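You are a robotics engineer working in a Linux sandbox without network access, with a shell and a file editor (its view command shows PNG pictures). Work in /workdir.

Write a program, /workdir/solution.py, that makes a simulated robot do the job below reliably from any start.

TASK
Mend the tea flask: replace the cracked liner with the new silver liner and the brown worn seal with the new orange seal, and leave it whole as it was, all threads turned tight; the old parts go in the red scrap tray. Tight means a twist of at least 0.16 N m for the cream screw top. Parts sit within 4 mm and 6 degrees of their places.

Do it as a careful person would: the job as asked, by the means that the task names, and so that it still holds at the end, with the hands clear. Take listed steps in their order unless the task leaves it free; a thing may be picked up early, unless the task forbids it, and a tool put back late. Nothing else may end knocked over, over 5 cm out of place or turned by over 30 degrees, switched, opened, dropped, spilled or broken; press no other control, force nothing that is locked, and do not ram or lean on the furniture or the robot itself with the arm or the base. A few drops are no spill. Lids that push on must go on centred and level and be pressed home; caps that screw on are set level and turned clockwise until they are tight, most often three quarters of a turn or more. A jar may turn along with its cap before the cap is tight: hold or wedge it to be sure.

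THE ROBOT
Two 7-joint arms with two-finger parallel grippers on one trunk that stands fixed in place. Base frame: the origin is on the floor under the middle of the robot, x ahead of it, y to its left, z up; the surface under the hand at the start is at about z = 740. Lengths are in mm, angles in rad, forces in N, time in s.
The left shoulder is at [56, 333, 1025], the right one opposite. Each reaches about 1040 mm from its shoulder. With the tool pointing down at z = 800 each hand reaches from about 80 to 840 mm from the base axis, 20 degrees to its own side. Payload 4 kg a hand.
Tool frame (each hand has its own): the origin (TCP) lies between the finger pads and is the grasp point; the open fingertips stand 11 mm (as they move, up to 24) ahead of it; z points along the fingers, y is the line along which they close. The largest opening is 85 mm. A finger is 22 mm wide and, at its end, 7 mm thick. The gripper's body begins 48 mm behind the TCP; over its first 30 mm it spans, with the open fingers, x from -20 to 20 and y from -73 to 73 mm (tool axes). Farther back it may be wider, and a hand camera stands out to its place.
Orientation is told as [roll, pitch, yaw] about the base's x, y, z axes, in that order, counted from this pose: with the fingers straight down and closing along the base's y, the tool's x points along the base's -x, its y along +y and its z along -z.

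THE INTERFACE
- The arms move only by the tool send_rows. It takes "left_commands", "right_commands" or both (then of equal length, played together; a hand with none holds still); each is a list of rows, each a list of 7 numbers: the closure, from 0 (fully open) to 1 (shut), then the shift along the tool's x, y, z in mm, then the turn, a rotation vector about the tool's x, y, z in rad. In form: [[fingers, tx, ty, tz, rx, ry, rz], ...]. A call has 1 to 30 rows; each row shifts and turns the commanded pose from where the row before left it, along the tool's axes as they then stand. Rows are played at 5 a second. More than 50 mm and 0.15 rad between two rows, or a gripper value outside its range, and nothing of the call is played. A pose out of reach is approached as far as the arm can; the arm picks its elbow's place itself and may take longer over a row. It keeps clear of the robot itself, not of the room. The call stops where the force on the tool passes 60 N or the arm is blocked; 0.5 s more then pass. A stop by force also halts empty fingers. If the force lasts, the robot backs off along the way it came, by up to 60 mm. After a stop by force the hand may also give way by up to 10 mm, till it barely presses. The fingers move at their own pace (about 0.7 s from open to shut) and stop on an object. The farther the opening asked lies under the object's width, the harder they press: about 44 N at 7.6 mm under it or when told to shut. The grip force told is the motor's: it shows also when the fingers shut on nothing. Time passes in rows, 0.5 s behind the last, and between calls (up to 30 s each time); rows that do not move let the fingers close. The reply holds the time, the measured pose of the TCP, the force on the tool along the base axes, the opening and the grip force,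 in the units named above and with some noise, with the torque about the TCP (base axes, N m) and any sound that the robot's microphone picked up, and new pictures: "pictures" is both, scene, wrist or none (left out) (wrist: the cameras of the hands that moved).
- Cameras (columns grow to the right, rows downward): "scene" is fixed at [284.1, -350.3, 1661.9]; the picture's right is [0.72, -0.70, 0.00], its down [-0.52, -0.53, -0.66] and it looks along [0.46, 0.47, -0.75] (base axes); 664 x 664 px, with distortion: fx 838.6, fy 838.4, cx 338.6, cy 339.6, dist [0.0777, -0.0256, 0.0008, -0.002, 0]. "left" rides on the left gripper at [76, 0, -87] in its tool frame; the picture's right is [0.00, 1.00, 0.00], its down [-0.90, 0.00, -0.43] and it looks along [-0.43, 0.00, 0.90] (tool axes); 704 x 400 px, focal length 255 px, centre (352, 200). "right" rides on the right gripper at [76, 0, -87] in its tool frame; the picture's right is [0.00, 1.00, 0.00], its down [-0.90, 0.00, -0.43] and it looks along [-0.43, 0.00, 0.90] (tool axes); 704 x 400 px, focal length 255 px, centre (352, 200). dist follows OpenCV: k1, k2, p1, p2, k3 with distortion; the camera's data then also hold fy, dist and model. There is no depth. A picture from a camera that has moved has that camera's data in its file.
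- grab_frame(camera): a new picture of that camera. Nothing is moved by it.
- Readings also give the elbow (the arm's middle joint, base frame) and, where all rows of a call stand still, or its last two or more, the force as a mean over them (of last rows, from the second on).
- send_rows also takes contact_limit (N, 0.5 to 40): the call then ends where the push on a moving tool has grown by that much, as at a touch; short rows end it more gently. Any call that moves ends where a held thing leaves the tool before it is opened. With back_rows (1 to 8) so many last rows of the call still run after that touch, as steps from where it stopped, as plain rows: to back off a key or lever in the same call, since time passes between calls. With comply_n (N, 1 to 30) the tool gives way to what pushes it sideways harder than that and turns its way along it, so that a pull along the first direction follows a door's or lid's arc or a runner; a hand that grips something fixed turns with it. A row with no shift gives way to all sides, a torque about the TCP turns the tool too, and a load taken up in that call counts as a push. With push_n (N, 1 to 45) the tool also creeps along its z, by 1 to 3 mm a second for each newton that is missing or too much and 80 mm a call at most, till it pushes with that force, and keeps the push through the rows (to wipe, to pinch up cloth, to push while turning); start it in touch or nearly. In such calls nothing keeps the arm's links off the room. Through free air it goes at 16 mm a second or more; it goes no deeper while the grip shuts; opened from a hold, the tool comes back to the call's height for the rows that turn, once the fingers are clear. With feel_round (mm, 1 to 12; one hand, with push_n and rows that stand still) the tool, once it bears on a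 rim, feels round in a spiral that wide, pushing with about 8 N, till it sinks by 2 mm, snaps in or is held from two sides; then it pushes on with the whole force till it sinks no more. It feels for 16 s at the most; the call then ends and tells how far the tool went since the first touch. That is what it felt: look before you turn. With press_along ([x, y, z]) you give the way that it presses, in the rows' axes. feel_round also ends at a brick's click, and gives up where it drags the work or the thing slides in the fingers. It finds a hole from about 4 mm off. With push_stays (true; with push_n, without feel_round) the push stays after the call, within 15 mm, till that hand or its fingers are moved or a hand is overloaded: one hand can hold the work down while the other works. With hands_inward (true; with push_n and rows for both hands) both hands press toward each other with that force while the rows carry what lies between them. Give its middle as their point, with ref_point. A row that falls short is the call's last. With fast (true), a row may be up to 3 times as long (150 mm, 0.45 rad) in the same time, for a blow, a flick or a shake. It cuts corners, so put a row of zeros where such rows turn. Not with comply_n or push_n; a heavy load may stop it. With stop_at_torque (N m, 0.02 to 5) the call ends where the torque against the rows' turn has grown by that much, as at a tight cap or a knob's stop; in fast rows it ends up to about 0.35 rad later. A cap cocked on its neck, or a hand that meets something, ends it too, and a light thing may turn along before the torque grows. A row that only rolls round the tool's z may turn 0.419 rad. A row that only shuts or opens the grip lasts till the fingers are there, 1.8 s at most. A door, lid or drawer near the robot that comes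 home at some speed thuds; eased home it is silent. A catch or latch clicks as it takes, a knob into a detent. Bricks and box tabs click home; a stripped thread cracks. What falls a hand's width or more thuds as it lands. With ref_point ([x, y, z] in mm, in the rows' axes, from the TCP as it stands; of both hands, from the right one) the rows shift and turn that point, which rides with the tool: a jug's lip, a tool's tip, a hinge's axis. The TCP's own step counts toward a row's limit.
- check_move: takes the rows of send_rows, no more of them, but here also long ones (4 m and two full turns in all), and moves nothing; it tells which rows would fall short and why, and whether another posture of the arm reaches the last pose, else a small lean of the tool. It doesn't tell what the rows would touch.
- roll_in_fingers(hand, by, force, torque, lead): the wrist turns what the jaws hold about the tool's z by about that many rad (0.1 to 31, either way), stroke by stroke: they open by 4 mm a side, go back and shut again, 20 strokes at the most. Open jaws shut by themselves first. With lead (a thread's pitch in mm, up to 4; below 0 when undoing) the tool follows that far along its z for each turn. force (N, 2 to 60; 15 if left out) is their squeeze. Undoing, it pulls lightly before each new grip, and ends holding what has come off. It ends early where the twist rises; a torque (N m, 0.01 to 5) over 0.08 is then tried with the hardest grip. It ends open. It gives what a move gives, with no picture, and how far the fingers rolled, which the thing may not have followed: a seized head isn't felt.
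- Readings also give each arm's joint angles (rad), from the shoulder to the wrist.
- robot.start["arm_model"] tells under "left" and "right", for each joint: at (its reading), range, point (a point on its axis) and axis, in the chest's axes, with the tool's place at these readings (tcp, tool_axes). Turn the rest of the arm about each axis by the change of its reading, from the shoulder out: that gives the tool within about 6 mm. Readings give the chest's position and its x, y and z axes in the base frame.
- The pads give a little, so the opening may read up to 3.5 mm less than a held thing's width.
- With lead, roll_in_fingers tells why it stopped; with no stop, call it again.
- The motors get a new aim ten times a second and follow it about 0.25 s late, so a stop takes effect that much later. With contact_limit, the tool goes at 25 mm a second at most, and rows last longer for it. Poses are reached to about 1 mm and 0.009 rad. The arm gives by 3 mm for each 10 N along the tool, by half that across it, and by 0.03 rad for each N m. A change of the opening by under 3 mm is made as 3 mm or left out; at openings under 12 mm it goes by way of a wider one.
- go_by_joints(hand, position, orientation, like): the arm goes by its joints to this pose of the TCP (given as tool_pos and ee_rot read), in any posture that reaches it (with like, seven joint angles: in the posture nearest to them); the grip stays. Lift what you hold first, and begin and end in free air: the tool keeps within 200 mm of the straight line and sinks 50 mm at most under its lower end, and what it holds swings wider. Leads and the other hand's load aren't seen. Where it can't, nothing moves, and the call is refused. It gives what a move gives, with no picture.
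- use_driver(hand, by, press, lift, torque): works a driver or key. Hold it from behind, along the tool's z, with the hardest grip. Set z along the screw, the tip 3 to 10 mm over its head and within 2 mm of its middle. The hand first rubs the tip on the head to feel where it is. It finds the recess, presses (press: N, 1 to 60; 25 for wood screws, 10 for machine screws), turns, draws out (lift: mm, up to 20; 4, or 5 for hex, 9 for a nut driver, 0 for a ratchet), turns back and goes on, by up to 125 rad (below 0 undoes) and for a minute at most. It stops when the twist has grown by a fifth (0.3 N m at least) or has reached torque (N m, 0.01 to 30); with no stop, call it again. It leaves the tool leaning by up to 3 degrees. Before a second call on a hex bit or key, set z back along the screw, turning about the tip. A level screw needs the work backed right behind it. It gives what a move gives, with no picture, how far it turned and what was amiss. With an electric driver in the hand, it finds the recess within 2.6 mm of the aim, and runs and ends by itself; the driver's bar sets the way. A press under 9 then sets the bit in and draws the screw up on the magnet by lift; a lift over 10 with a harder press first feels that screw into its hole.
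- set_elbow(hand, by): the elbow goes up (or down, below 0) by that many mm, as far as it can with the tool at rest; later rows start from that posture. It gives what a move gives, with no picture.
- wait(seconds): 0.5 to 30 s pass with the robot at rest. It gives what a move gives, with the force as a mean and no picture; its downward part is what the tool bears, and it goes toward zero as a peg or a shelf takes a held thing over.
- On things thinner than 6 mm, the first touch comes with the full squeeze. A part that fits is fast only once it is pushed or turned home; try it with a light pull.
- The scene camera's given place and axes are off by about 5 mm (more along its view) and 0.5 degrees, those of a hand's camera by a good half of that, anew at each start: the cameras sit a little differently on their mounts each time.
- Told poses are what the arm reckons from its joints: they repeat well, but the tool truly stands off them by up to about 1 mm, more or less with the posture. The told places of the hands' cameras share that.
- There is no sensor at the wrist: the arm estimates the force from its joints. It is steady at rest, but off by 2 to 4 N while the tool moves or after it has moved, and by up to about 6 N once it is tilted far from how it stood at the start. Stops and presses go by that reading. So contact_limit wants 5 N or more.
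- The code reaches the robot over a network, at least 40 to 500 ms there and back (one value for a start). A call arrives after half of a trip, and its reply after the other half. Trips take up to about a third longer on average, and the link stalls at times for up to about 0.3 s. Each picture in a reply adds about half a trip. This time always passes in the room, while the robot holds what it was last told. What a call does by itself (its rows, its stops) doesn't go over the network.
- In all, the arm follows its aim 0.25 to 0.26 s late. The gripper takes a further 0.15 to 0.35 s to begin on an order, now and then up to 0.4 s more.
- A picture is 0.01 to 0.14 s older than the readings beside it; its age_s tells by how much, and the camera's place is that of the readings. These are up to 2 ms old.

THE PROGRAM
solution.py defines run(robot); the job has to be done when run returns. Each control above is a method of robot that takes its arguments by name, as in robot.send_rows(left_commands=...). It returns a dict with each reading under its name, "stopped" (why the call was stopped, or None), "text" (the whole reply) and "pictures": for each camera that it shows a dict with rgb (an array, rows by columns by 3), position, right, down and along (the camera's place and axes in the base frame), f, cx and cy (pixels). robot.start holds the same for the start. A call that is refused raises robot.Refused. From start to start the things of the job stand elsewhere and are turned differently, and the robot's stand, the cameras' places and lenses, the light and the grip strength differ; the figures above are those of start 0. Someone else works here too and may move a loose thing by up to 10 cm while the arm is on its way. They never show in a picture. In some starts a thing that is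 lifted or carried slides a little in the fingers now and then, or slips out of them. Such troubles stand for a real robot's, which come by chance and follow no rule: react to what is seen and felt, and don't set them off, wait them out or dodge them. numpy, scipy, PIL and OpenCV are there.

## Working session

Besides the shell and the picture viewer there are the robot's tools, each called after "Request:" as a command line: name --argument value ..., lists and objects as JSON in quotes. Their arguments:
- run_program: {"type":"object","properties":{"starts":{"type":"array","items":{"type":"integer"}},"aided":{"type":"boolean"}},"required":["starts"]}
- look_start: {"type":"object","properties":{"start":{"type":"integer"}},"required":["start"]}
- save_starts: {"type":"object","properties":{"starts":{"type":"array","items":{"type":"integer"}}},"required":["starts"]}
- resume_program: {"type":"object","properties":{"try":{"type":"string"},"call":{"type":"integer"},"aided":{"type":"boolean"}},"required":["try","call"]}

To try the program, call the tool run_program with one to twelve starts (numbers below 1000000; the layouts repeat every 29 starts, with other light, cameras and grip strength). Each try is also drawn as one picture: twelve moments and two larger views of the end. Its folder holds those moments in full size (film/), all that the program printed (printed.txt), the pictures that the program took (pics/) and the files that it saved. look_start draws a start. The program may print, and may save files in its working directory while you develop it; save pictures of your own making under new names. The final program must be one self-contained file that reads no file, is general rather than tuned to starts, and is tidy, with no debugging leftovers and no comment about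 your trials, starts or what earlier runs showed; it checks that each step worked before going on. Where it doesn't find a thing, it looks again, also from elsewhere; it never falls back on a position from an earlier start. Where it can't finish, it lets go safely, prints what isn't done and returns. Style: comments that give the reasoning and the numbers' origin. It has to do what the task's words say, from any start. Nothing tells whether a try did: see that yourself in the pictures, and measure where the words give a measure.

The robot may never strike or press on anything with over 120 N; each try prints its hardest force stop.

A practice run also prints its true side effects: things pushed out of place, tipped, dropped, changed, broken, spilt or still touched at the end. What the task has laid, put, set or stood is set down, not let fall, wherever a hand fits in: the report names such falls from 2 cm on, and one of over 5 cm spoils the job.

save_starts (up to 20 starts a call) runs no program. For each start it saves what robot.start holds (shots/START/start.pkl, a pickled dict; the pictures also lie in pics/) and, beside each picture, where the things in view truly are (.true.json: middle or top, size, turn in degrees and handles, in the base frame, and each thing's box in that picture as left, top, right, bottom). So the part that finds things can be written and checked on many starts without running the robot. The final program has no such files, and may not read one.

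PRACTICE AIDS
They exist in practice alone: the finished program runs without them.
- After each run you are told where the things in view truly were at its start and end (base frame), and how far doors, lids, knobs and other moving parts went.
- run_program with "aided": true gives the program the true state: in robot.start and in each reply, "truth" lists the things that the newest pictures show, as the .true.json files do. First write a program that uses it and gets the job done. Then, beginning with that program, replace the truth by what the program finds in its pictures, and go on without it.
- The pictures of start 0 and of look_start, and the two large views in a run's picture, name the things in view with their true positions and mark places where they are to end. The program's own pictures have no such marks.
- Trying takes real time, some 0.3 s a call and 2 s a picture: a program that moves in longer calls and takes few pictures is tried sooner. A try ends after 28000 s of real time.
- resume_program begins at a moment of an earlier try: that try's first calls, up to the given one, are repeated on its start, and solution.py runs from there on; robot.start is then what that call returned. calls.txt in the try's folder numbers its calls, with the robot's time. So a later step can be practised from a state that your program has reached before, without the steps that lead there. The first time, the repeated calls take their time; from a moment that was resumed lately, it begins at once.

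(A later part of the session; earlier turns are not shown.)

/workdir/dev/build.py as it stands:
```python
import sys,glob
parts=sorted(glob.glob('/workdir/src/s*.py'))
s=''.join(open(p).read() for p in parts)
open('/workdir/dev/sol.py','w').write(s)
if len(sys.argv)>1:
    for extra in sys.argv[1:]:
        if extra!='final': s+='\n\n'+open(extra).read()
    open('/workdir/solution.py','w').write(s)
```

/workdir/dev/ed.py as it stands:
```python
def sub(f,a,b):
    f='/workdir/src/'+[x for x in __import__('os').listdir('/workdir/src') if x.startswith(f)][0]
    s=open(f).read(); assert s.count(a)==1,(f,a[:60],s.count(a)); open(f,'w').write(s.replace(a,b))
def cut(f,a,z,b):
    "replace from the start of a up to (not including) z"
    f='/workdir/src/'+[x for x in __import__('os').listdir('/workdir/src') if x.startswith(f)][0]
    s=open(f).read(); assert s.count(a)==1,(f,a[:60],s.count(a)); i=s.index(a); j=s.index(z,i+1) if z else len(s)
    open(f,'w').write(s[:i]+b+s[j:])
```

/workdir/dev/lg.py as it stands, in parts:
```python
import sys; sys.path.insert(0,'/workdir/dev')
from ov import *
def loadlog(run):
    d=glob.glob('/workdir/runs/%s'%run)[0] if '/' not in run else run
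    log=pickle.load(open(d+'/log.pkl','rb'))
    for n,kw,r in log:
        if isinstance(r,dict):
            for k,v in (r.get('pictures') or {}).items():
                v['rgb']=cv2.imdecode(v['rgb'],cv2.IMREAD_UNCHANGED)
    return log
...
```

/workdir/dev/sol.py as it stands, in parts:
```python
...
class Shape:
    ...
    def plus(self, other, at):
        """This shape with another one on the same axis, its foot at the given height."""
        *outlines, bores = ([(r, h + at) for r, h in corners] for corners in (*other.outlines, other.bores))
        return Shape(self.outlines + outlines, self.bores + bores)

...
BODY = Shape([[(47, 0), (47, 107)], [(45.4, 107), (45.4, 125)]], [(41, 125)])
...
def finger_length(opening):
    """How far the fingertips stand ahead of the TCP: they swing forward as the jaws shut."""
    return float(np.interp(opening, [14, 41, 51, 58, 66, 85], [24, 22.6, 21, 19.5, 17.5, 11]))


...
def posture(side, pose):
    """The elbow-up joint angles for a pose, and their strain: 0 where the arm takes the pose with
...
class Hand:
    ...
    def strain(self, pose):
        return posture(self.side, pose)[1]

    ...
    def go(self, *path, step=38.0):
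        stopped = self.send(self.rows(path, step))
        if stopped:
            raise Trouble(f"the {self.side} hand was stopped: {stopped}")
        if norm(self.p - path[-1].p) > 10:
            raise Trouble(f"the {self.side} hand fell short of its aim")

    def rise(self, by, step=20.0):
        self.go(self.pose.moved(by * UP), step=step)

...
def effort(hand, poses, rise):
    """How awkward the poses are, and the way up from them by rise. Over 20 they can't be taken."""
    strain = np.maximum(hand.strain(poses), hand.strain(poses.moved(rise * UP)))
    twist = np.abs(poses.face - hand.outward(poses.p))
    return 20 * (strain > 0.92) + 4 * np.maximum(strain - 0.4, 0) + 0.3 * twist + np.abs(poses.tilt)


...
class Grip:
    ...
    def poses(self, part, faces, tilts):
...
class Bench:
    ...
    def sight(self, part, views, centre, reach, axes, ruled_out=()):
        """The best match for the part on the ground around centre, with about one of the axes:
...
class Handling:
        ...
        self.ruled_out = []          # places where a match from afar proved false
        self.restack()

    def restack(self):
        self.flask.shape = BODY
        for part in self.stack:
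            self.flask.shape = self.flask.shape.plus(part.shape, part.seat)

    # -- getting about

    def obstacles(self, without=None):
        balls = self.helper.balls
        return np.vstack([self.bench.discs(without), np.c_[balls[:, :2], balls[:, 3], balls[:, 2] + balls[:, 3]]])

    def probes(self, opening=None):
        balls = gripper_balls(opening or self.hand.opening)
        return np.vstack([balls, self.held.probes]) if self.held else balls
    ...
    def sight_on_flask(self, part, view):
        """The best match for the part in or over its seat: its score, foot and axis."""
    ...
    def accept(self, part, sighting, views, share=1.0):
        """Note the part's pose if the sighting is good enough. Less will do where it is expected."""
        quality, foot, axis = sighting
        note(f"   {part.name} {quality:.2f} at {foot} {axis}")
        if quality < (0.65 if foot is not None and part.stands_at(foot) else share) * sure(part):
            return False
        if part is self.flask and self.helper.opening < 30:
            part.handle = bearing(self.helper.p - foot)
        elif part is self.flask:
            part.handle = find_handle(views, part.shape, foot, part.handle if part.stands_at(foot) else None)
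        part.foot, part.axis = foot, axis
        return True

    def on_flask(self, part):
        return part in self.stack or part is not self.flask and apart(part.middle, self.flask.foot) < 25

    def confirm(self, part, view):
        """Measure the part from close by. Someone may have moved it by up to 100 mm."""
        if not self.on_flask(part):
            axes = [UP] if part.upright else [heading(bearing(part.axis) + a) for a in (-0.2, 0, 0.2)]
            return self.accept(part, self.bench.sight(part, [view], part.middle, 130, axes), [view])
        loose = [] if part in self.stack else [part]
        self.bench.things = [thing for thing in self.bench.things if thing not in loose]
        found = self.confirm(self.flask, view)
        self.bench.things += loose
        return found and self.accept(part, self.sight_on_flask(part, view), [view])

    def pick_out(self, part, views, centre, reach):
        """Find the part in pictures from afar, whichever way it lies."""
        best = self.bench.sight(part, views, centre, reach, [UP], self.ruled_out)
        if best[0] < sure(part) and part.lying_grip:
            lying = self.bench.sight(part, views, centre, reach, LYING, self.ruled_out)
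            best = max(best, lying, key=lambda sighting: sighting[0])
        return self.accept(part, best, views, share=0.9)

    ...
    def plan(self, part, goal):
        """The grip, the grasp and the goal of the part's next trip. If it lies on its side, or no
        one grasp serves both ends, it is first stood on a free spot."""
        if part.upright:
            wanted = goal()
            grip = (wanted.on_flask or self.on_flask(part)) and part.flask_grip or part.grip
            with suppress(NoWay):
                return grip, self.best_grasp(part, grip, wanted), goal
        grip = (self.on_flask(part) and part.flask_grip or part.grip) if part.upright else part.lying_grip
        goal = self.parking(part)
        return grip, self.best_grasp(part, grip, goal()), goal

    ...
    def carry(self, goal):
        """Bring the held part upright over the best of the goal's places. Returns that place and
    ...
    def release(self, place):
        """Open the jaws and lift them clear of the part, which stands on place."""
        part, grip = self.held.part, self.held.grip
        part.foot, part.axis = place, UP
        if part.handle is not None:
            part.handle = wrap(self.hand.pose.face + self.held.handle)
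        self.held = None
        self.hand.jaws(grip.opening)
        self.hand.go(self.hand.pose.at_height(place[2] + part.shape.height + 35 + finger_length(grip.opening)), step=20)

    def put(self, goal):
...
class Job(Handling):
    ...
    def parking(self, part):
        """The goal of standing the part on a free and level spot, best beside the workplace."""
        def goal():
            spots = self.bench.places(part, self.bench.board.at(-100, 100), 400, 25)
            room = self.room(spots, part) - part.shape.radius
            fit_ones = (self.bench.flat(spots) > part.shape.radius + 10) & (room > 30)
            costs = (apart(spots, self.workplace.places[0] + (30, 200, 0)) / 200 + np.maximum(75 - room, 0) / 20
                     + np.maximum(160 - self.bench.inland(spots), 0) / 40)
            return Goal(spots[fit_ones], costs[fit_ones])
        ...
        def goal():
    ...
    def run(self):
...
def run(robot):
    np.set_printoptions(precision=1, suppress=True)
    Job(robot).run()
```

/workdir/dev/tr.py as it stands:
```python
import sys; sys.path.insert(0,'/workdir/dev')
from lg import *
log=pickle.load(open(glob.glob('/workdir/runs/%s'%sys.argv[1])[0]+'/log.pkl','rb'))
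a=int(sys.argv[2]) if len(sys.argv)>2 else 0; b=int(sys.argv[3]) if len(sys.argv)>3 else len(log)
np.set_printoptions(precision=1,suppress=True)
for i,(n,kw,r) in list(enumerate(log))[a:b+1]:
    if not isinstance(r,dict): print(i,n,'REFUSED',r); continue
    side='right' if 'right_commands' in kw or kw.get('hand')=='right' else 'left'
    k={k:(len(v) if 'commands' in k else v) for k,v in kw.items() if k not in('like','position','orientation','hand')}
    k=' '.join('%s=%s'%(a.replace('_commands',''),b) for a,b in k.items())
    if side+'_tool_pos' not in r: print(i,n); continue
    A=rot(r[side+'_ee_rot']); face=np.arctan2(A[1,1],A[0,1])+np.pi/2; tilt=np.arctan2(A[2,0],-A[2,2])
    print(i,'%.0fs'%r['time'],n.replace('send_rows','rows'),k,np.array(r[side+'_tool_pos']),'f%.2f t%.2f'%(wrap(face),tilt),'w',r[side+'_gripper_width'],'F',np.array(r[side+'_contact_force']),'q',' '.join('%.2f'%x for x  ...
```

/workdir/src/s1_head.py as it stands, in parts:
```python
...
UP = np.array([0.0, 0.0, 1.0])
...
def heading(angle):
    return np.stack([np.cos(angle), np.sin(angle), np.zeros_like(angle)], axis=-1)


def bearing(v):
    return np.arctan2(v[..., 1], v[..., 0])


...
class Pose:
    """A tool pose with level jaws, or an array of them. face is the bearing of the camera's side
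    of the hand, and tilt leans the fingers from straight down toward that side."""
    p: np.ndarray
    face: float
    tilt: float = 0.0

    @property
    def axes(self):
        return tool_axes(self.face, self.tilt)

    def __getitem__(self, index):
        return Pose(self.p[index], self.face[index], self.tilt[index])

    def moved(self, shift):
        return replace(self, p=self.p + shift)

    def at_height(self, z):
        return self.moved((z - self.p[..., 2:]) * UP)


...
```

View /workdir/runs/029_start3/film.png

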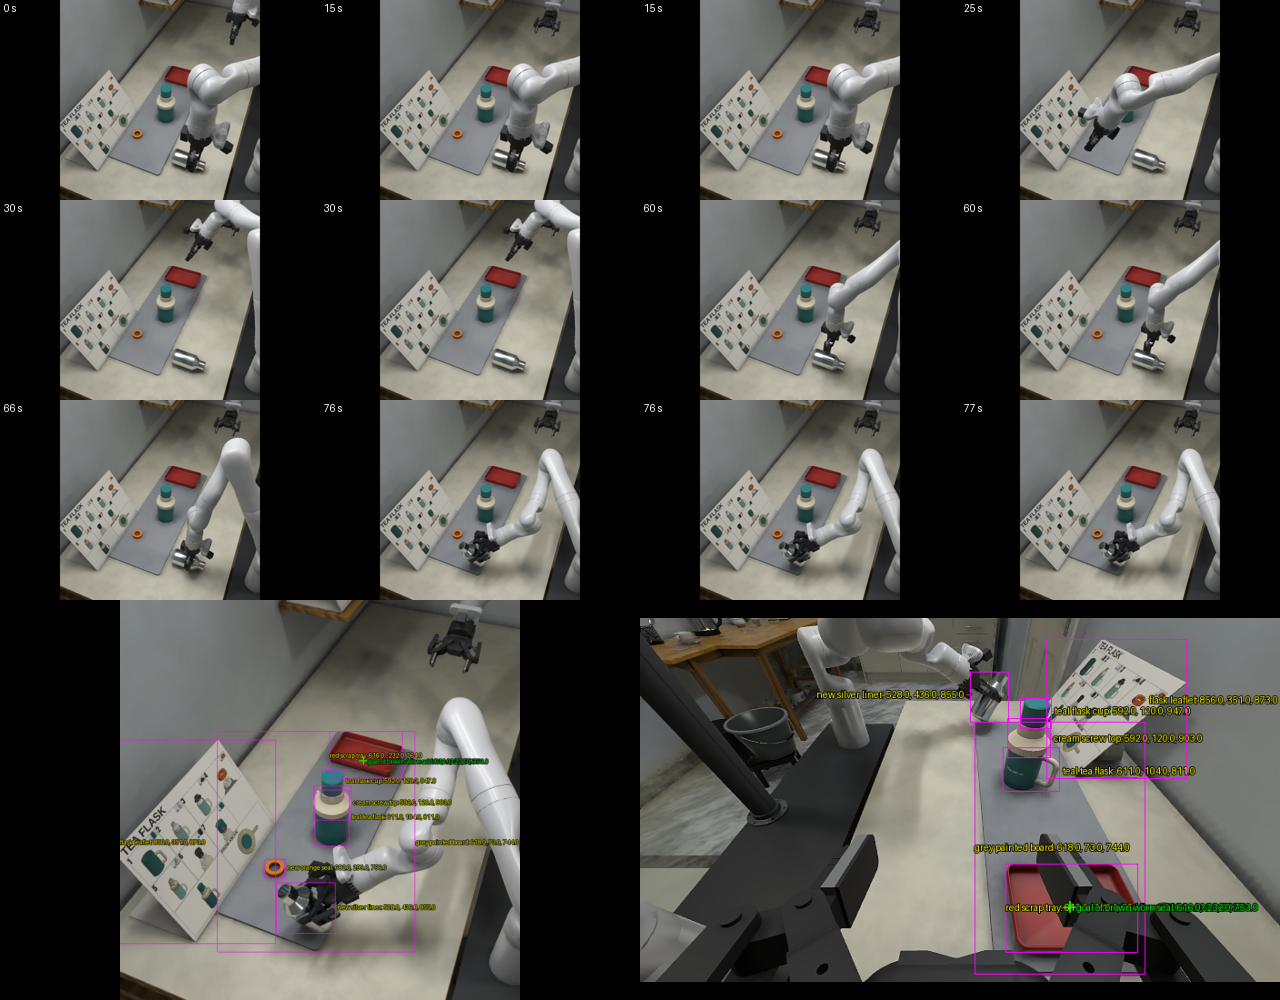

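```bash
cd /workdir; cat > dev/replay.py <<'E'
"""Replay a log through the current code: the robot answers with the logged replies as long as the call names agree."""
import sys; sys.path.insert(0,'/workdir/dev')
from lg import *
import sol
class End(Exception): pass
class Fake:
    Refused=type('Refused',(Exception,),{})
    def __init__(s,log,stop=None): s.log=log; s.i=0; s.start=log[0][2]; s.stop=stop or len(log)-1; s.truth={}
    def __getattr__(s,name):
        def call(**kw):
            s.i+=1
            if s.i>s.stop: raise End((name,kw))
            n,k,r=s.log[s.i]
            if n!=name: raise End('diverged at %d: %s vs %s'%(s.i,name,n))
            if not isinstance(r,dict): raise s.Refused(str(r))
            for t in r.get('truth') or []: s.truth[t['name']]=t
            return r
        return call
def replay(run,stop=None,quiet=True):
    if quiet: sol.note=lambda t:None
    f=Fake(loadlog(run),stop); job=sol.Job(f)
    try: job.run()
    except End as e: job.end=e.args[0]
    except sol.Trouble as e: job.end=e
    return job,f
E
cat > /tmp/a.py <<'E'
from replay import *
old=sol.route
def route(hand,goal,*a):
    path=old(hand,goal,*a)
    if goal.tilt>1:
        print('goal',goal)
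        for p in path: print(p.p,'%.2f %.2f strain %.2f'%(p.face,p.tilt,hand.strain(p)),posture('left',p)[0])
    return path
sol.route=route
job,f=replay('029_start3',17)
print(job.bench.near,job.bench.left)
E
cd dev; time python3 /tmp/a.py 2>&1 || (cp /tmp/a.py a_tmp.py; python3 a_tmp.py; rm a_tmp.py)
```

```text
Traceback (most recent call last):
  File "/tmp/a.py", line 1, in <module>
    from replay import *
ModuleNotFoundError: No module named 'replay'
goal Pose(p=array([365.67, 226.44, 831.09]), face=np.float64(-1.2281286758590926), tilt=np.float64(1.5646751398550662))
[362.9  358.2  809.49] 3.13 -0.01 strain 0.79 [-0.09  0.43  0.    2.3  -0.    0.41 -3.04]
[377.93 369.04 813.24] 3.02 0.04 strain 0.69 [-0.11  0.46  0.    2.2   0.02  0.51 -2.92]
[392.95 379.88 816.92] 2.90 0.08 strain 0.61 [-0.12  0.49  0.    2.11  0.05  0.61 -2.82]
[407.98 390.72 820.51] 2.78 0.12 strain 0.53 [-0.12  0.53  0.    2.03  0.09  0.7  -2.73]
[423.01 401.56 824.01] 2.66 0.16 strain 0.46 [-0.12  0.56  0.    1.94  0.13  0.78 -2.65]
[438.04 412.4  827.4 ] 2.55 0.21 strain 0.40 [-0.11  0.59  0.    1.87  0.18  0.85 -2.57]
[453.06 423.24 830.7 ] 2.43 0.25 strain 0.33 [-0.1   0.62  0.    1.8   0.23  0.91 -2.49]
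[468.09 434.08 833.88] 2.31 0.29 strain 0.27 [-0.08  0.65  0.    1.74  0.28  0.95 -2.42]
[483.12 444.92 836.94] 2.19 0.33 strain 0.21 [-0.07  0.68  0.    1.69  0.34  0.98 -2.34]
[498.15 455.76 839.89] 2.07 0.38 strain 0.16 [-0.05  0.7   0.    1.65  0.4   1.   -2.28]
[513.17 466.6  842.7 ] 1.96 0.42 strain 0.10 [-0.04  0.71  0.    1.63  0.47  1.01 -2.21]
[528.2  477.44 845.39] 1.84 0.46 strain 0.05 [-0.03  0.72  0.    1.61  0.54  0.99 -2.15]
[543.23 488.28 847.93] 1.72 0.50 strain 0.01 [-0.02  0.73  0.    1.61  0.62  0.97 -2.1 ]
[558.26 499.12 850.33] 1.60 0.55 strain 0.00 [-0.02  0.73  0.    1.63  0.71  0.93 -2.06]
[573.28 509.96 852.59] 1.48 0.59 strain 0.00 [-0.02  0.73  0.    1.65  0.81  0.87 -2.03]
[588.31 520.8  854.7 ] 1.37 0.63 strain 0.00 [-0.02  0.73  0.    1.68  0.92  0.81 -2.02]
[603.34 531.64 856.65] 1.25 0.67 strain 0.00 [-0.04  0.73  0.    1.71  1.05  0.74 -2.03]
[593.61 518.63 858.44] 1.13 0.72 strain 0.07 [-0.01  0.69  0.    1.84  1.25  0.67 -2.17]
[582.21 504.02 860.08] 1.01 0.76 strain 0.22 [ 0.02  0.65 -0.    1.98  1.5   0.63 -2.36]
[570.81 489.41 861.55] 0.89 0.80 strain 0.40 [ 0.04  0.63 -0.    2.11  1.77  0.63 -2.57]
[559.42 474.8  862.85] 0.78 0.84 strain 0.58 [ 0.05  0.62 -0.    2.23  2.05  0.67 -2.79]
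[548.02 460.19 863.99] 0.66 0.89 strain 0.73 [ 0.06  0.62 -0.    2.35  2.31  0.76 -2.97]
[536.62 445.58 864.95] 0.54 0.93 strain 0.91 [ 0.05  0.63 -0.    2.46  2.54  0.89 -3.11]
[525.23 430.97 865.74] 0.42 0.97 strain 1.45 [ 0.02  0.66 -0.    2.48  2.7   0.97  3.14]
[513.83 416.37 866.36] 0.30 1.01 strain 1.94 [-0.04  0.71  0.    2.48  2.88  1.05  3.13]
[502.43 401.76 866.8 ] 0.19 1.06 strain 2.35 [-0.12  0.76  0.    2.48  3.08  1.15  3.13]
[491.04 387.15 867.06] 0.07 1.10 strain 2.64 [-0.24  0.84  0.    2.48 -2.98  1.27 -3.11]
[479.64 372.54 867.15] -0.05 1.14 strain 2.79 [-0.39  0.92  0.    2.48 -2.74  1.38 -3.03]
[468.24 357.93 867.15] -0.17 1.18 strain 2.80 [-0.54  1.    0.    2.48 -2.49  1.45 -2.92]
[456.85 343.32 867.15] -0.28 1.23 strain 2.66 [-0.68  1.07  0.    2.48 -2.25  1.47 -2.81]
[445.45 328.71 867.06] -0.40 1.27 strain 2.43 [-0.79  1.12  0.    2.48 -2.04  1.46 -2.72]
[434.05 314.1  866.8 ] -0.52 1.31 strain 2.13 [-0.86  1.15  0.    2.48 -1.86  1.43 -2.66]
[422.66 299.49 866.36] -0.64 1.35 strain 1.79 [-0.89  1.18  0.    2.48 -1.71  1.4  -2.62]
[411.26 284.88 865.74] -0.76 1.39 strain 1.43 [-0.9   1.2   0.    2.48 -1.59  1.38 -2.6 ]
[399.86 270.27 864.96] -0.87 1.44 strain 1.07 [-0.89  1.21  0.    2.48 -1.48  1.36 -2.59]
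[388.47 255.66 863.99] -0.99 1.48 strain 0.71 [-0.85  1.23  0.    2.42 -1.37  1.36 -2.64]
[377.07 241.05 862.86] -1.11 1.52 strain 0.51 [-0.81  1.25  0.    2.35 -1.28  1.38 -2.7 ]
[365.67 226.44 861.56] -1.23 1.56 strain 0.56 [-0.75  1.27  0.    2.29 -1.2   1.41 -2.76]
[365.67 226.44 860.09] -1.23 1.56 strain 0.56 [-0.75  1.27  0.    2.29 -1.2   1.4  -2.76]
177.00533077101602 684.9847692256685
real	0m0.045s
user	0m0.041s
sys	0m0.000s
```

```bash
cd /workdir; python3 - <<'E'
import sys; sys.path.insert(0,'/workdir/dev')
from ed import *
sub('s3','''    """How awkward the poses are, and the way up from them by rise. Over 20 they can't be taken."""
    strain = np.maximum(hand.strain(poses), hand.strain(poses.moved(rise * UP)))
''','''    """How awkward the poses are, and the way in to them from rise above with less tilt. Over 20
    they can't be taken."""
    way_in = replace(poses.moved(rise * UP), tilt=np.minimum(poses.tilt, 0.9))
    strain = np.maximum(hand.strain(poses), hand.strain(way_in))
''')
cut('s5','    def restack(self','    # -- getting about','''    def restack(self, *loose):
        """Give the flask the shape of all that is on it."""
        self.flask.shape = BODY
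        for part in self.stack:
            self.flask.shape = self.flask.shape.plus(part.shape, part.seat)
        for part in loose:
            self.flask.shape = self.flask.shape.plus(part.shape, part.foot[2] - self.flask.foot[2])

''')
cut('s5','    def confirm(self','    def pick_out','''    def confirm(self, part, view):
        """Measure the part from close by. Someone may have moved it by up to 100 mm."""
        if not self.on_flask(part):
            axes = [UP] if part.upright else [heading(bearing(part.axis) + a) for a in (-0.2, 0, 0.2)]
            reach = 15 if part is self.flask and self.flask_held else 130
            return self.accept(part, self.bench.sight(part, [view], part.middle, reach, axes), [view])
        loose = [] if part in self.stack else [part]
        self.bench.things = [thing for thing in self.bench.things if thing not in loose]
        self.restack(*loose)
        found = self.confirm(self.flask, view)
        self.restack()
        self.bench.things += loose
        return found and self.accept(part, self.sight_on_flask(part, view), [view])

''')
sub('s5','''        if part is self.flask and self.helper.opening < 30:''','''        if part is self.flask and self.flask_held:''')
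sub('s5','''    def on_flask(self, part):''','''    @property
    def flask_held(self):
        return self.helper.opening < 30

    def on_flask(self, part):''')
sub('s5','''            wanted = goal()
            place, pose = self.carry(wanted)
''','''            try:
                place, pose = self.carry(wanted := goal())
            except NoWay:
                place, pose = self.carry(wanted := self.parking(part)())
''')
sub('s5','''        self.hand.go(self.hand.pose.at_height(place[2] + part.shape.height + 35 + finger_length(grip.opening)), step=20)
''','''        above = self.hand.pose.at_height(place[2] + part.shape.height + 35 + finger_length(grip.opening))
        self.hand.go(above, replace(above, tilt=min(above.tilt, 0.7)), step=20)
''')
E
grep -n "effort(" src/*.py; python3 dev/build.py dev/rec.py; cd dev; cp /tmp/a.py a_tmp.py; python3 a_tmp.py | awk 'NR%3==1' | cut -c1-120; rm a_tmp.py
```

```text
src/s3_hand.py:192:def effort(hand, poses, rise):
src/s3_hand.py:203:    costs = costs + effort(hand, poses, rise)
src/s5_skills.py:190:                costs[i] = effort(self.hand, poses, 60).min()
src/s6_job.py:81:        costs = (effort(self.hand, upright.moved(170 * UP), 170) + 6 * self.helper.strain(poses)
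src/s6_job.py:85:        best = easiest(self.helper, poses, costs - effort(self.helper, poses, 0), gripper_balls(50), self.bench.discs(), 0)
goal Pose(p=array([415.38, 225.52, 831.09]), face=np.float64(0.6153415424371629), tilt=np.float64(1.5646751398550662))
[367.9  345.56 824.99] 2.89 0.14 strain 0.70 [-0.01  0.47  0.    2.13  0.06  0.68 -2.93]
[375.4  326.61 841.51] 2.53 0.37 strain 0.61 [ 0.16  0.56 -0.    1.94  0.19  0.99 -2.83]
[382.89 307.65 854.41] 2.17 0.59 strain 0.56 [ 0.37  0.66 -0.    1.82  0.34  1.2  -2.76]
[390.39 288.7  863.02] 1.81 0.82 strain 0.54 [ 0.59  0.75 -0.    1.79  0.53  1.31 -2.74]
[397.89 269.75 866.93] 1.46 1.04 strain 0.59 [ 0.81  0.84 -0.    1.86  0.74  1.35 -2.8 ]
[405.38 250.79 867.15] 1.10 1.27 strain 0.74 [ 1.02  0.95 -0.    2.    0.99  1.37 -2.98]
[412.88 231.84 864.52] 0.74 1.49 strain 0.74 [ 1.18  1.15 -0.    2.17  1.24  1.43  2.98]
177.00533077101602 684.9847692256685
```

```bash
cd /workdir; python3 - <<'E'
import sys; sys.path.insert(0,'/workdir/dev')
from ed import *
sub('s3','''    return 20 * (strain > 0.92) + 4 * np.maximum(strain - 0.4, 0) + 0.3 * twist + np.abs(poses.tilt)''','''    return 20 * (strain > 0.92) + 4 * np.maximum(strain - 0.4, 0) + (0.3 + poses.tilt ** 2) * twist + np.abs(poses.tilt)''')
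E
python3 dev/build.py dev/rec.py; cd dev; cp /tmp/a.py a_tmp.py; python3 a_tmp.py | awk 'NR%3==1' | cut -c1-120; rm a_tmp.py
```

```text
goal Pose(p=array([540.34, 275.58, 840.09]), face=np.float64(0.4879041905264408), tilt=np.float64(1.5646751398550662))
[378.33 351.02 823.41] 2.90 0.13 strain 0.69 [-0.03  0.48  0.    2.11  0.06  0.67 -2.92]
[401.47 340.24 838.88] 2.56 0.34 strain 0.58 [ 0.11  0.59 -0.    1.88  0.18  0.99 -2.79]
[424.62 329.46 851.43] 2.21 0.54 strain 0.50 [ 0.27  0.69 -0.    1.72  0.34  1.2  -2.69]
[447.76 318.69 860.54] 1.87 0.75 strain 0.44 [ 0.44  0.77 -0.    1.67  0.55  1.3  -2.62]
[470.91 307.91 865.83] 1.52 0.95 strain 0.46 [ 0.6   0.83 -0.    1.73  0.8   1.32 -2.64]
[494.05 297.14 867.15] 1.18 1.16 strain 0.59 [ 0.74  0.9  -0.    1.89  1.11  1.3  -2.79]
[517.2  286.36 866.57] 0.83 1.36 strain 0.85 [ 0.81  1.02 -0.    2.09  1.49  1.36 -3.11]
[540.34 275.58 862.37] 0.49 1.56 strain 0.59 [ 0.77  1.25 -0.    2.26  1.87  1.68  2.79]
```

Request:
run_program --starts '[0,3,4]' --aided true

```text
start 0: the program ran to its end; ended at 755 s after 339 calls; force stops 0; side effects: none; picture: runs/030_start0/film.png
truly, at the start (base frame, mm): teal tea flask middle [668.0, 236.0, 811.0], turned -89.0 degrees; new silver liner middle [636.0, 442.0, 829.0], turned 170.0 degrees; new orange seal middle [703.0, 546.0, 756.0], turned -133.0 degrees; teal flask cup middle [668.0, 260.0, 947.0], turned -89.0 degrees; cream screw top middle [668.0, 260.0, 903.0], turned -89.0 degrees; scrap top [699.0, -73.0, 753.0], turned -92.0 degrees
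truly, at the end (base frame, mm): teal tea flask middle [669.0, 236.0, 811.0], turned -89.0 degrees; teal flask cup middle [669.0, 260.0, 947.0], turned -106.0 degrees; cream screw top middle [668.0, 261.0, 903.0], turned 91.0 degrees; cracked liner middle [647.0, -54.0, 833.0], turned -98.0 degrees; brown worn seal middle [737.0, -60.0, 760.0], turned -132.0 degrees; scrap top [703.0, -76.0, 753.0], turned -92.0 degrees; grey painted board middle [712.0, 231.0, 744.0], turned -92.0 degrees; flask leaflet middle [960.0, 501.0, 873.0], turned -92.0 degrees; red scrap tray middle [703.0, -76.0, 764.0], turned -92.0 degrees
41.1] [0. 0. 1.]
   cracked liner 0.83 at [480.   89.  748.2] [ 0. -0.  1.]
   width 42.0
   in hand 0.74 [-0.2  0.3  1.1] [ 0.4 -0. ]
   landed True [0.9 0.1 2.4]
   cracked liner 0.75 at [646.8 -53.9 753.4] [-0.  0.  1.]
   new liner 0.54 at [635.  442.4 749.1] [ 0. -0.  1.]
   width 41.6
   in hand 0.64 [ 1.2  0.2 -1.9] [0.1 0.1]
   landed True [0.3 0.2 0.6]
   flask 0.68 at [479.7  88.8 740.9] [0. 0. 1.]
   new liner 0.74 at [480.   90.6 747.8] [ 0. -0.  1.]
   off [0.3 1.8 0.9] lean 0.0
   mouth [0.4 1.8 6.9]
   [247 537s] left hand out of reach, approached as far as the arm can: row 1
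   collar 0.86 at [514.6 609.6 740.5] [0. 0. 1.]
   width 54.3
   in hand 0.82 [ 0.4  0.  -0.5] [-0.1  0.1]
   landed True [-0.   0.2  0.2]
   flask 0.72 at [478.3  92.2 740.3] [ 0. -0.  1.]
   collar 0.62 at [479.4  91.6 866. ] [ 0. -0.  1.]
   off [ 1.2 -0.7  0.7] lean 0.3
   mouth [ 1.9 -1.6  7.6]
   new seal 0.94 at [702.7 546.5 749.2] [ 0. -0.  1.]
   width 13.7
   in hand 0.77 [-0.6  0.2 -1.4] [0.3 0.5]
   landed True [0.4 0.  3. ]
   flask 0.77 at [479.   91.6 740.2] [ 0. -0.  1.]
   new seal 0.89 at [480.8  90.5 898.2] [-0. -0.  1.]
   off [ 1.7 -1.2  2.1] lean 0.6
   pressed [ 1.1 -0.8 -1.6]
   screw top 0.53 at [439.9 434.1 740.5] [-0. -0.  1.]
   width 65.7
   in hand 0.55 [-0.  -0.  -0.6] [-0.2 -0.2]
   landed True [ 0.4 -0.9  9.4]
   flask 0.43 at [478.9  89.3 740.2] [-0.  0.  1.]
   screw top 0.58 at [480.1  89.8 861.1] [-0.  0.  1.]
   off [1.2 0.7 8.9] lean 0.2
   flask 0.45 at [479.2  89.8 740.2] [-0.  0.  1.]
   screw top 0.59 at [480.3  90.  861.3] [-0.  0.  1.]
   the twist at the wrist rose to the torque asked for [ 1.9 -2.  -4.9] 80.9
   stopped in row 4 (left hand): the torque grew by the amount asked; the commanded pose is now the measured one -0.02097599970412034 [-0.19, -0.09, 0.22]
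   flask 0.42 at [487.5  89.4 740.5] [0. 0. 1.]
   screw top 0.48 at [487.5  89.8 853.9] [-0.  0.  1.]
   off [-0.2  0.6  1.4] lean 0.3
   [311 708s] left hand out of reach, approached as far as the arm can: row 1
   flask 0.61 at [486.4  88.3 740.4] [0. 0. 1.]
   width 66.0
   in hand 0.59 [ 0.4  0.4 -0.7] [-0.1 -0.2]
   landed True [ 0.6 -0.3  1.2]
   flask 0.66 at [668.1 260.8 749.4] [0. 0. 1.]
   cup 0.83 at [489.6 284.3 740.1] [-0.  0.  1.]
   width 57.2
   in hand 0.77 [-0.2  0.3 -0.7] [0.2 0. ]
   landed True [ 0.2 -0.4  0.9]
   flask 0.72 at [667.9 261.3 749. ] [ 0. -0.  1.]
   cup 0.78 at [668.  259.8 923.9] [0. 0. 1.]
   off [ 0.1 -1.2 -0.1] lean 0.7
done

start 3: the program ran to its end; ended at 539 s after 241 calls; force stops 0; side effects: fl jacket is still touched; picture: runs/030_start3/film.png
truly, at the start (base frame, mm): teal tea flask middle [611.0, 104.0, 811.0], turned -40.0 degrees; new silver liner middle [375.0, 359.0, 777.0], turned 90.0 degrees; new orange seal middle [682.0, 299.0, 756.0], turned 4.0 degrees; teal flask cup middle [592.0, 120.0, 947.0], turned -40.0 degrees; cream screw top middle [592.0, 120.0, 903.0], turned -40.0 degrees; scrap top [616.0, -232.0, 753.0], turned -90.0 degrees
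truly, at the end (base frame, mm): teal tea flask middle [386.0, -7.0, 802.0], turned -90.0 degrees; new silver liner middle [538.0, 274.0, 829.0], turned -73.0 degrees; black collar middle [386.0, 17.0, 879.0], turned -90.0 degrees; new orange seal middle [682.0, 299.0, 756.0], turned 4.0 degrees; teal flask cup middle [417.0, 200.0, 763.0], turned -38.0 degrees; cream screw top middle [367.0, 352.0, 782.0], turned 137.0 degrees; black stopper middle [367.0, 352.0, 822.0], turned 137.0 degrees; cracked liner middle [386.0, 17.0, 826.0], turned -90.0 degrees; brown worn seal middle [517.0, 426.0, 756.0], turned -32.0 degrees; scrap top [622.0, -238.0, 753.0], turned -90.0 degrees; grey painted board middle [618.0, 73.0, 744.0], turned -90.0 degrees; red scrap tray middle [622.0, -238.0, 764.0], turned -90.0 degrees
1.4  749.4] [0. 0. 1.]
   worn seal 0.23 at [ 535.1 -190.9  752.8] [0. 0. 1.]
   worn seal 0.85 at [514.1 427.7 749.1] [-0. -0.  1.]
   worn seal 0.86 at [515.1 426.2 749.3] [0. 0. 1.]
   width 45.2
   in hand 0.19 [10.4 -0.2 -5.4] [-7.7  0. ]
   landed True [ 0.   0.2 -1.1]
   worn seal 0.04 at [ 591.9 -152.2  749.4] [0. 0. 1.]
   worn seal 0.21 at [ 540.7 -191.4  753. ] [0. 0. 1.]
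   [133 335s] left hand out of reach, approached as far as the arm can: row 1
   [136 340s] left hand out of reach, approached as far as the arm can: row 1
   worn seal 0.84 at [513.5 427.4 749.1] [-0.  0.  1.]
   [140 348s] left hand out of reach, approached as far as the arm can: row 1
   worn seal 0.84 at [514.5 425.7 749.3] [0. 0. 1.]
   width 45.2
   in hand 0.14 [11.8 -0.1 -0.3] [-12.2   0. ]
   landed True [ 0.3 -0.8 -2.3]
   worn seal 0.04 at [ 594.9 -152.1  748.9] [0. 0. 1.]
   worn seal 0.17 at [ 538.6 -192.4  753. ] [0. 0. 1.]
   worn seal 0.85 at [514.  428.  749.1] [0. 0. 1.]
   [165 396s] left hand out of reach, approached as far as the arm can: row 1
   worn seal 0.86 at [514.7 426.3 749.3] [0. 0. 1.]
   width 45.6
   in hand 0.16 [ 5.9  0.2 -4.3] [-1.7 -0. ]
   landed True [ 0.4  0.  -1.9]
   worn seal 0.04 at [ 592.  -152.4  749.6] [ 0. -0.  1.]
   worn seal 0.17 at [ 531.5 -190.1  753.1] [-0. -0.  1.]
   worn seal 0.85 at [515.4 427.9 749.1] [-0. -0.  1.]
   worn seal 0.85 at [516.1 426.2 749.3] [0. 0. 1.]
   width 45.6
   in hand 0.17 [12.5 -0.1 -1.2] [-9.5  0. ]
   landed True [ 0.2 -0.1 -2. ]
   worn seal 0.16 at [ 596.  -154.   749.2] [0. 0. 1.]
   worn seal 0.32 at [ 541.8 -190.2  753. ] [-0.  0.  1.]
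   [209 479s] left hand out of reach, approached as far as the arm can: row 1
   [212 485s] left hand out of reach, approached as far as the arm can: row 1
   worn seal 0.85 at [515.1 427.4 749.1] [-0.  0.  1.]
   [216 492s] left hand out of reach, approached as far as the arm can: row 1
   worn seal 0.86 at [516.2 426.  749.3] [0. 0. 1.]
   width 45.6
   in hand 0.18 [8.7 0.1 0.8] [-6.9 -0. ]
   landed True [ 0.5  0.5 -2. ]
   worn seal 0.13 at [ 593.5 -153.1  748.8] [-0. -0.  1.]
   worn seal 0.31 at [ 542.6 -190.8  753. ] [0. 0. 1.]
   [236 529s] left hand out of reach, approached as far as the arm can: row 1
   [239 534s] left hand out of reach, approached as far as the arm can: row 1
   worn seal 0.85 at [515.1 427.7 749.1] [-0.  0.  1.]
CRASH Trouble("the worn seal didn't stay where it was put") bring:1392 < scrap:1398 < run:1482 < run:1499 < run:1530

start 4: the program ran to its end; ended at 552 s after 233 calls; force stops 0; side effects: none; picture: runs/030_start4/film.png
truly, at the start (base frame, mm): teal tea flask middle [647.0, 18.0, 811.0], turned -43.0 degrees; new silver liner middle [647.0, 314.0, 829.0], turned -143.0 degrees; new orange seal middle [677.0, 183.0, 756.0], turned -41.0 degrees; teal flask cup middle [629.0, 34.0, 947.0], turned -43.0 degrees; cream screw top middle [629.0, 34.0, 903.0], turned -43.0 degrees; scrap top [654.0, -193.0, 753.0], turned -90.0 degrees
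truly, at the end (base frame, mm): teal tea flask middle [648.0, 19.0, 811.0], turned -42.0 degrees; teal flask cup middle [630.0, 36.0, 947.0], turned -36.0 degrees; cream screw top middle [630.0, 35.0, 903.0], turned 138.0 degrees; cracked liner middle [596.0, -175.0, 833.0], turned -99.0 degrees; brown worn seal middle [687.0, -174.0, 760.0], turned -92.0 degrees; scrap top [653.0, -193.0, 753.0], turned -90.0 degrees; grey painted board middle [652.0, 112.0, 744.0], turned -90.0 degrees; red scrap tray middle [653.0, -193.0, 764.0], turned -90.0 degrees
740.6] [-0. -0.  1.]
   cracked liner 0.87 at [434.8  68.8 748.2] [ 0. -0.  1.]
   width 41.5
   in hand 0.81 [-0.6  0.3  1.3] [-0.2 -0.3]
   landed True [ 0.3 -0.   0.9]
   cracked liner 0.77 at [ 595.1 -173.4  753.2] [0. 0. 1.]
   new liner 0.51 at [645.1 314.8 749.1] [ 0. -0.  1.]
   width 41.5
   in hand 0.68 [-0.1 -0.2 -0.9] [-0.2 -0. ]
   landed True [0.9 0.2 0.4]
   flask 0.76 at [434.   69.4 740.5] [ 0. -0.  1.]
   new liner 0.68 at [435.8  69.3 747.5] [ 0. -0.  1.]
   off [ 1.9 -0.1  1. ] lean 0.0
   mouth [ 1.9 -0.2  7.1]
   collar 0.80 at [574.5 439.2 749.2] [ 0. -0.  1.]
   width 54.0
   in hand 0.80 [ 0.2  0.1 -0.6] [-0.2  0.1]
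   landed True [-0.2  0.3 -0.2]
   flask 0.77 at [434.1  69.6 740.4] [0. 0. 1.]
   collar 0.67 at [435.2  69.8 865.6] [ 0. -0.  1.]
   off [1.2 0.2 0.3] lean 0.5
   mouth [ 2.  -0.4  7.2]
   new seal 0.96 at [675.9 184.2 749.1] [ 0. -0.  1.]
   width 13.9
   in hand 0.76 [-0.2  0.2 -1.2] [0.7 0.8]
   landed True [-0.2 -0.1  1. ]
   flask 0.78 at [433.8  70.3 740.3] [ 0. -0.  1.]
   new seal 0.91 at [435.8  69.1 897.5] [-0. -0.  1.]
   off [ 1.9 -1.3  1.2] lean 0.9
   pressed [ 1.  -0.8 -1.4]
   screw top 0.63 at [399.1 414.4 740. ] [ 0. -0.  1.]
   width 65.5
   in hand 0.62 [ 0.7 -0.2 -0.9] [-0.5  0.1]
   landed True [ 0.9 -0.8  8.9]
   flask 0.53 at [433.1  69.6 740.3] [-0.  0.  1.]
   screw top 0.70 at [434.1  69.5 860.2] [ 0. -0.  1.]
   off [ 1.1 -0.4  7.9] lean 0.4
   flask 0.52 at [433.2  69.8 740.3] [-0.  0.  1.]
   screw top 0.68 at [434.3  69.7 860.3] [ 0. -0.  1.]
   the twist at the wrist rose to the torque asked for [ 2.9 -2.  -6.2] 80.9
   stopped in row 4 (left hand): the torque grew by the amount asked; the commanded pose is now the measured one -0.029988000283998062 [0.04, 0.04, -0.14]
   flask 0.46 at [441.9  69.4 740.1] [-0.  0.  1.]
   screw top 0.47 at [441.7  69.5 852.5] [-0. -0.  1.]
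   off [-0.5  0.   0.4] lean 0.4
   [203 498s] left hand out of reach, approached as far as the arm can: row 1
   flask 0.73 at [439.7  70.  740.2] [-0. -0.  1.]
   width 66.0
   in hand 0.64 [ 1.5 -0.2 -0.4] [-0.1  0. ]
   landed True [ 0.6 -0.4  1.1]
   flask 0.67 at [628.7  36.2 749.3] [ 0. -0.  1.]
   cup 0.87 at [399.3 234.9 739.9] [0. 0. 1.]
   cup 0.85 at [399.4 235.1 739.9] [ 0. -0.  1.]
   width 57.1
   in hand 0.82 [ 0.2  0.2 -0.4] [-0.2  0.1]
   landed True [ 0.5  0.3 -0.2]
   flask 0.70 at [628.8  36.  749. ] [0. 0. 1.]
   cup 0.85 at [628.6  37.7 923.3] [-0. -0.  1.]
   off [-0.2  1.5 -0.7] lean 0.5
done
```

```bash
cd /workdir; grep -n "worn seal\|width\|in hand\|slip" runs/030_start0/printed.txt | sed -n 5,48p | cut -c1-110; grep -n "worn seal\|width\|in hand\|slip\|liner" runs/030_start3/printed.txt | head -24| cut -c1-110; python3 dev/tr.py 030_start3 112 126 | cut -c1-150
```

```text
19:   width 66.0
21:   in hand 0.52 [ 0.5 -0.   0.9] [-0.2  0. ]
25:   worn seal 0.73 at [480.2  89.4 897. ] [ 0. -0.  1.]
26:   width 14.0
27:   in hand 0.72 [-0.5 -0.2  0.9] [-0.1  1. ]
29:   worn seal 0.87 at [537.7 562.6 740.2] [0. 0. 1.]
30:   worn seal 0.88 at [537.6 562.3 740.3] [0. 0. 1.]
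31:   width 46.0
32:   in hand 0.15 [-12.   -0.1  -5.6] [-0.  0.]
34:   worn seal 0.05 at [ 757.3 -165.5  748. ] [-0.   0.1  1. ]
35:   worn seal 0.08 at [768.3   2.1 750. ] [-0. -0.  1.]
36:   worn seal 0.87 at [537.1 563.2 739.9] [0. 0. 1.]
37:   worn seal 0.89 at [537.7 562.8 740.4] [0. 0. 1.]
38:   width 46.0
39:   in hand 0.11 [-2.9  0.  10.2] [-1.3 -0. ]
41:   worn seal 0.05 at [ 744.6 -165.   748.7] [0. 0. 1.]
42:   worn seal 0.08 at [579.2 -31.7 749.2] [ 0. -0.  1.]
43:   worn seal 0.85 at [550.4 446.  739.9] [-0.  0.  1.]
44:   worn seal 0.88 at [550.7 446.8 740. ] [ 0. -0.  1.]
45:   width 46.0
46:   in hand 0.12 [0.3 0.2 0. ] [-6. -0.]
48:   worn seal 0.03 at [825.5 -44.3 748.2] [0. 0. 1.]
49:   worn seal 0.06 at [621.4 -33.6 753. ] [-0.  0.  1.]
50:   worn seal 0.86 at [551.  445.6 739.7] [-0.  0.  1.]
51:   worn seal 0.91 at [551.4 446.1 740. ] [ 0. -0.  1.]
52:   width 43.9
53:   in hand 0.12 [ 1.2 -0.1 -1.5] [-7.4  0. ]
55:   worn seal 0.04 at [824.  -76.9 748.1] [-0.1  0.   1. ]
56:   worn seal 0.12 at [626.2 -33.6 753. ] [ 0. -0.  1.]
57:   worn seal 0.84 at [551.3 445.2 739.9] [-0.  0.  1.]
58:   worn seal 0.91 at [551.6 445.6 740. ] [ 0. -0.  1.]
60:the worn seal has slipped out of the fingers
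61:   worn seal 0.90 at [552.2 445.1 740. ] [0. 0. 1.]
62:   worn seal 0.91 at [552.5 444.7 740. ] [0. 0. 1.]
63:   width 45.6
64:   in hand 0.72 [-3.8 -0.2  8.6] [-3.4  0. ]
66:   in hand 0.78 [-3.2  0.5  8. ] [ 0.2 -0. ]
68:   worn seal 0.79 at [737.2 -59.8 753.5] [ 0. -0.  1.]
71:   width 54.3
72:   in hand 0.81 [-0.2  0.   0.4] [-0.1  0. ]
77:   width 42.0
78:   in hand 0.74 [-0.2  0.3  1.1] [ 0.4 -0. ]
82:   width 41.6
83:   in hand 0.64 [ 1.2  0.2 -1.9] [0.1 0.1]
3:   new liner 0.47 at [453.7 359.2 775. ] [-1.  0.  0.]
5:   new liner 0.56 at [454.6 358.3 777.3] [-1.  0. -0.]
6:   width 74.3
7:   in hand 0.59 [-1.1 -0.1  3.9] [5.5 0. ]
9:   new liner 0.82 at [536.5 273.8 749.3] [0. 0. 1.]
13:   width 58.0
14:   in hand 0.80 [ 0.2  0.  -0.8] [0.1 0. ]
18:   width 65.7
19:   in hand 0.61 [ 0.2  0.5 -0.7] [-0.2  0.1]
25:   width 65.9
27:   in hand 0.57 [-0.3 -0.   1.6] [ 0.1 -0.6]
31:   worn seal 0.79 at [385.   17.1 897. ] [-0. -0.  1.]
32:   width 13.2
33:   in hand 0.76 [-0.7  0.4  0. ] [0.5 1.6]
35:   worn seal 0.85 at [515.8 426.3 749.2] [ 0. -0.  1.]
36:   worn seal 0.85 at [515.3 426.1 749.3] [0. 0. 1.]
37:   width 45.6
38:   in hand 0.13 [11.8 -0.  -1.5] [-10.3   0. ]
40:   worn seal 0.04 at [ 594.  -151.4  749.4] [0. 0. 1.]
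41:   worn seal 0.23 at [ 535.1 -190.9  752.8] [0. 0. 1.]
42:   worn seal 0.85 at [514.1 427.7 749.1] [-0. -0.  1.]
43:   worn seal 0.86 at [515.1 426.2 749.3] [0. 0. 1.]
44:   width 45.2
45:   in hand 0.19 [10.4 -0.2 -5.4] [-7.7  0. ]
112 grab_frame
113 298s rows left=1 [ 520.   -19.6 1110.5] f-0.00 t0.45 w 65.9 F [-2.5  2.  -0.9] q 1.16 0.42 0.55 1.26 0.07 1.16 -0.70 
114 304s rows left=24 [512.8 426.8 813.8] f0.21 t0.20 w 65.9 F [-0.2  0.6 -1. ] q 0.04 0.58 0.36 2.00 -0.50 0.43 0.47 
115 grab_frame
116 305s rows left=2 [515.5 426.3 796.1] f0.21 t0.20 w 65.9 F [-1.1 -0.1 -1.1] q 0.02 0.63 0.33 2.00 -0.53 0.39 0.49 
117 307s rows left=6 contact_limit=6.0 [515.3 426.  773.7] f0.21 t0.20 w 65.9 F [-1.3  1.7 -0.5] q -0.02 0.67 0.27 2.00 -0.56 0.33 0.52 
118 308s rows left=1 [515.2 425.9 773.7] f0.21 t0.20 w 45.2 F [-1.1  1.5 -0.8] q -0.02 0.67 0.27 2.01 -0.56 0.33 0.52 
119 310s rows left=4 [514.7 426.4 793.7] f0.21 t0.20 w 44.8 F [-2.1  0.7 -1.7] q 0.01 0.63 0.32 2.00 -0.53 0.38 0.49 
120 316s rows left=26 [ 597.5 -212.   790.4] f-0.79 t0.20 w 44.8 F [ 0.  -0.3 -0.1] q 0.86 1.23 0.28 0.58 -0.28 1.16 0.09 
121 grab_frame
122 317s rows left=2 [ 597.5 -212.   790.8] f-0.79 t0.20 w 44.8 F [-0.6 -0.2 -0.4] q 0.86 1.23 0.28 0.58 -0.28 1.16 0.09 
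123 319s rows left=7 contact_limit=6.0 [ 597.1 -211.7  776.3] f-0.79 t0.20 w 45.2 F [-1.8  0.3  1.5] q 0.85 1.24 0.27 0.59 -0.28 1.13 0.09 stopped in 
124 320s rows left=7 contact_limit=6.0 [ 597.7 -211.2  776.3] f-0.79 t0.20 w 44.8 F [-0.9 -0.3  0.9] q 0.85 1.24 0.27 0.61 -0.28 1.12 0.10 stopped in 
125 321s rows left=1 [ 597.6 -211.2  776.2] f-0.79 t0.20 w 65.9 F [-1.1 -0.1  0.3] q 0.85 1.24 0.27 0.61 -0.28 1.11 0.10 
126 323s rows left=5 [ 597.4 -211.1  819. ] f-0.79 t0.20 w 65.9 F [-0.6  2.7 -1.6] q 0.85 1.20 0.27 0.56 -0.27 1.20 0.09 
```

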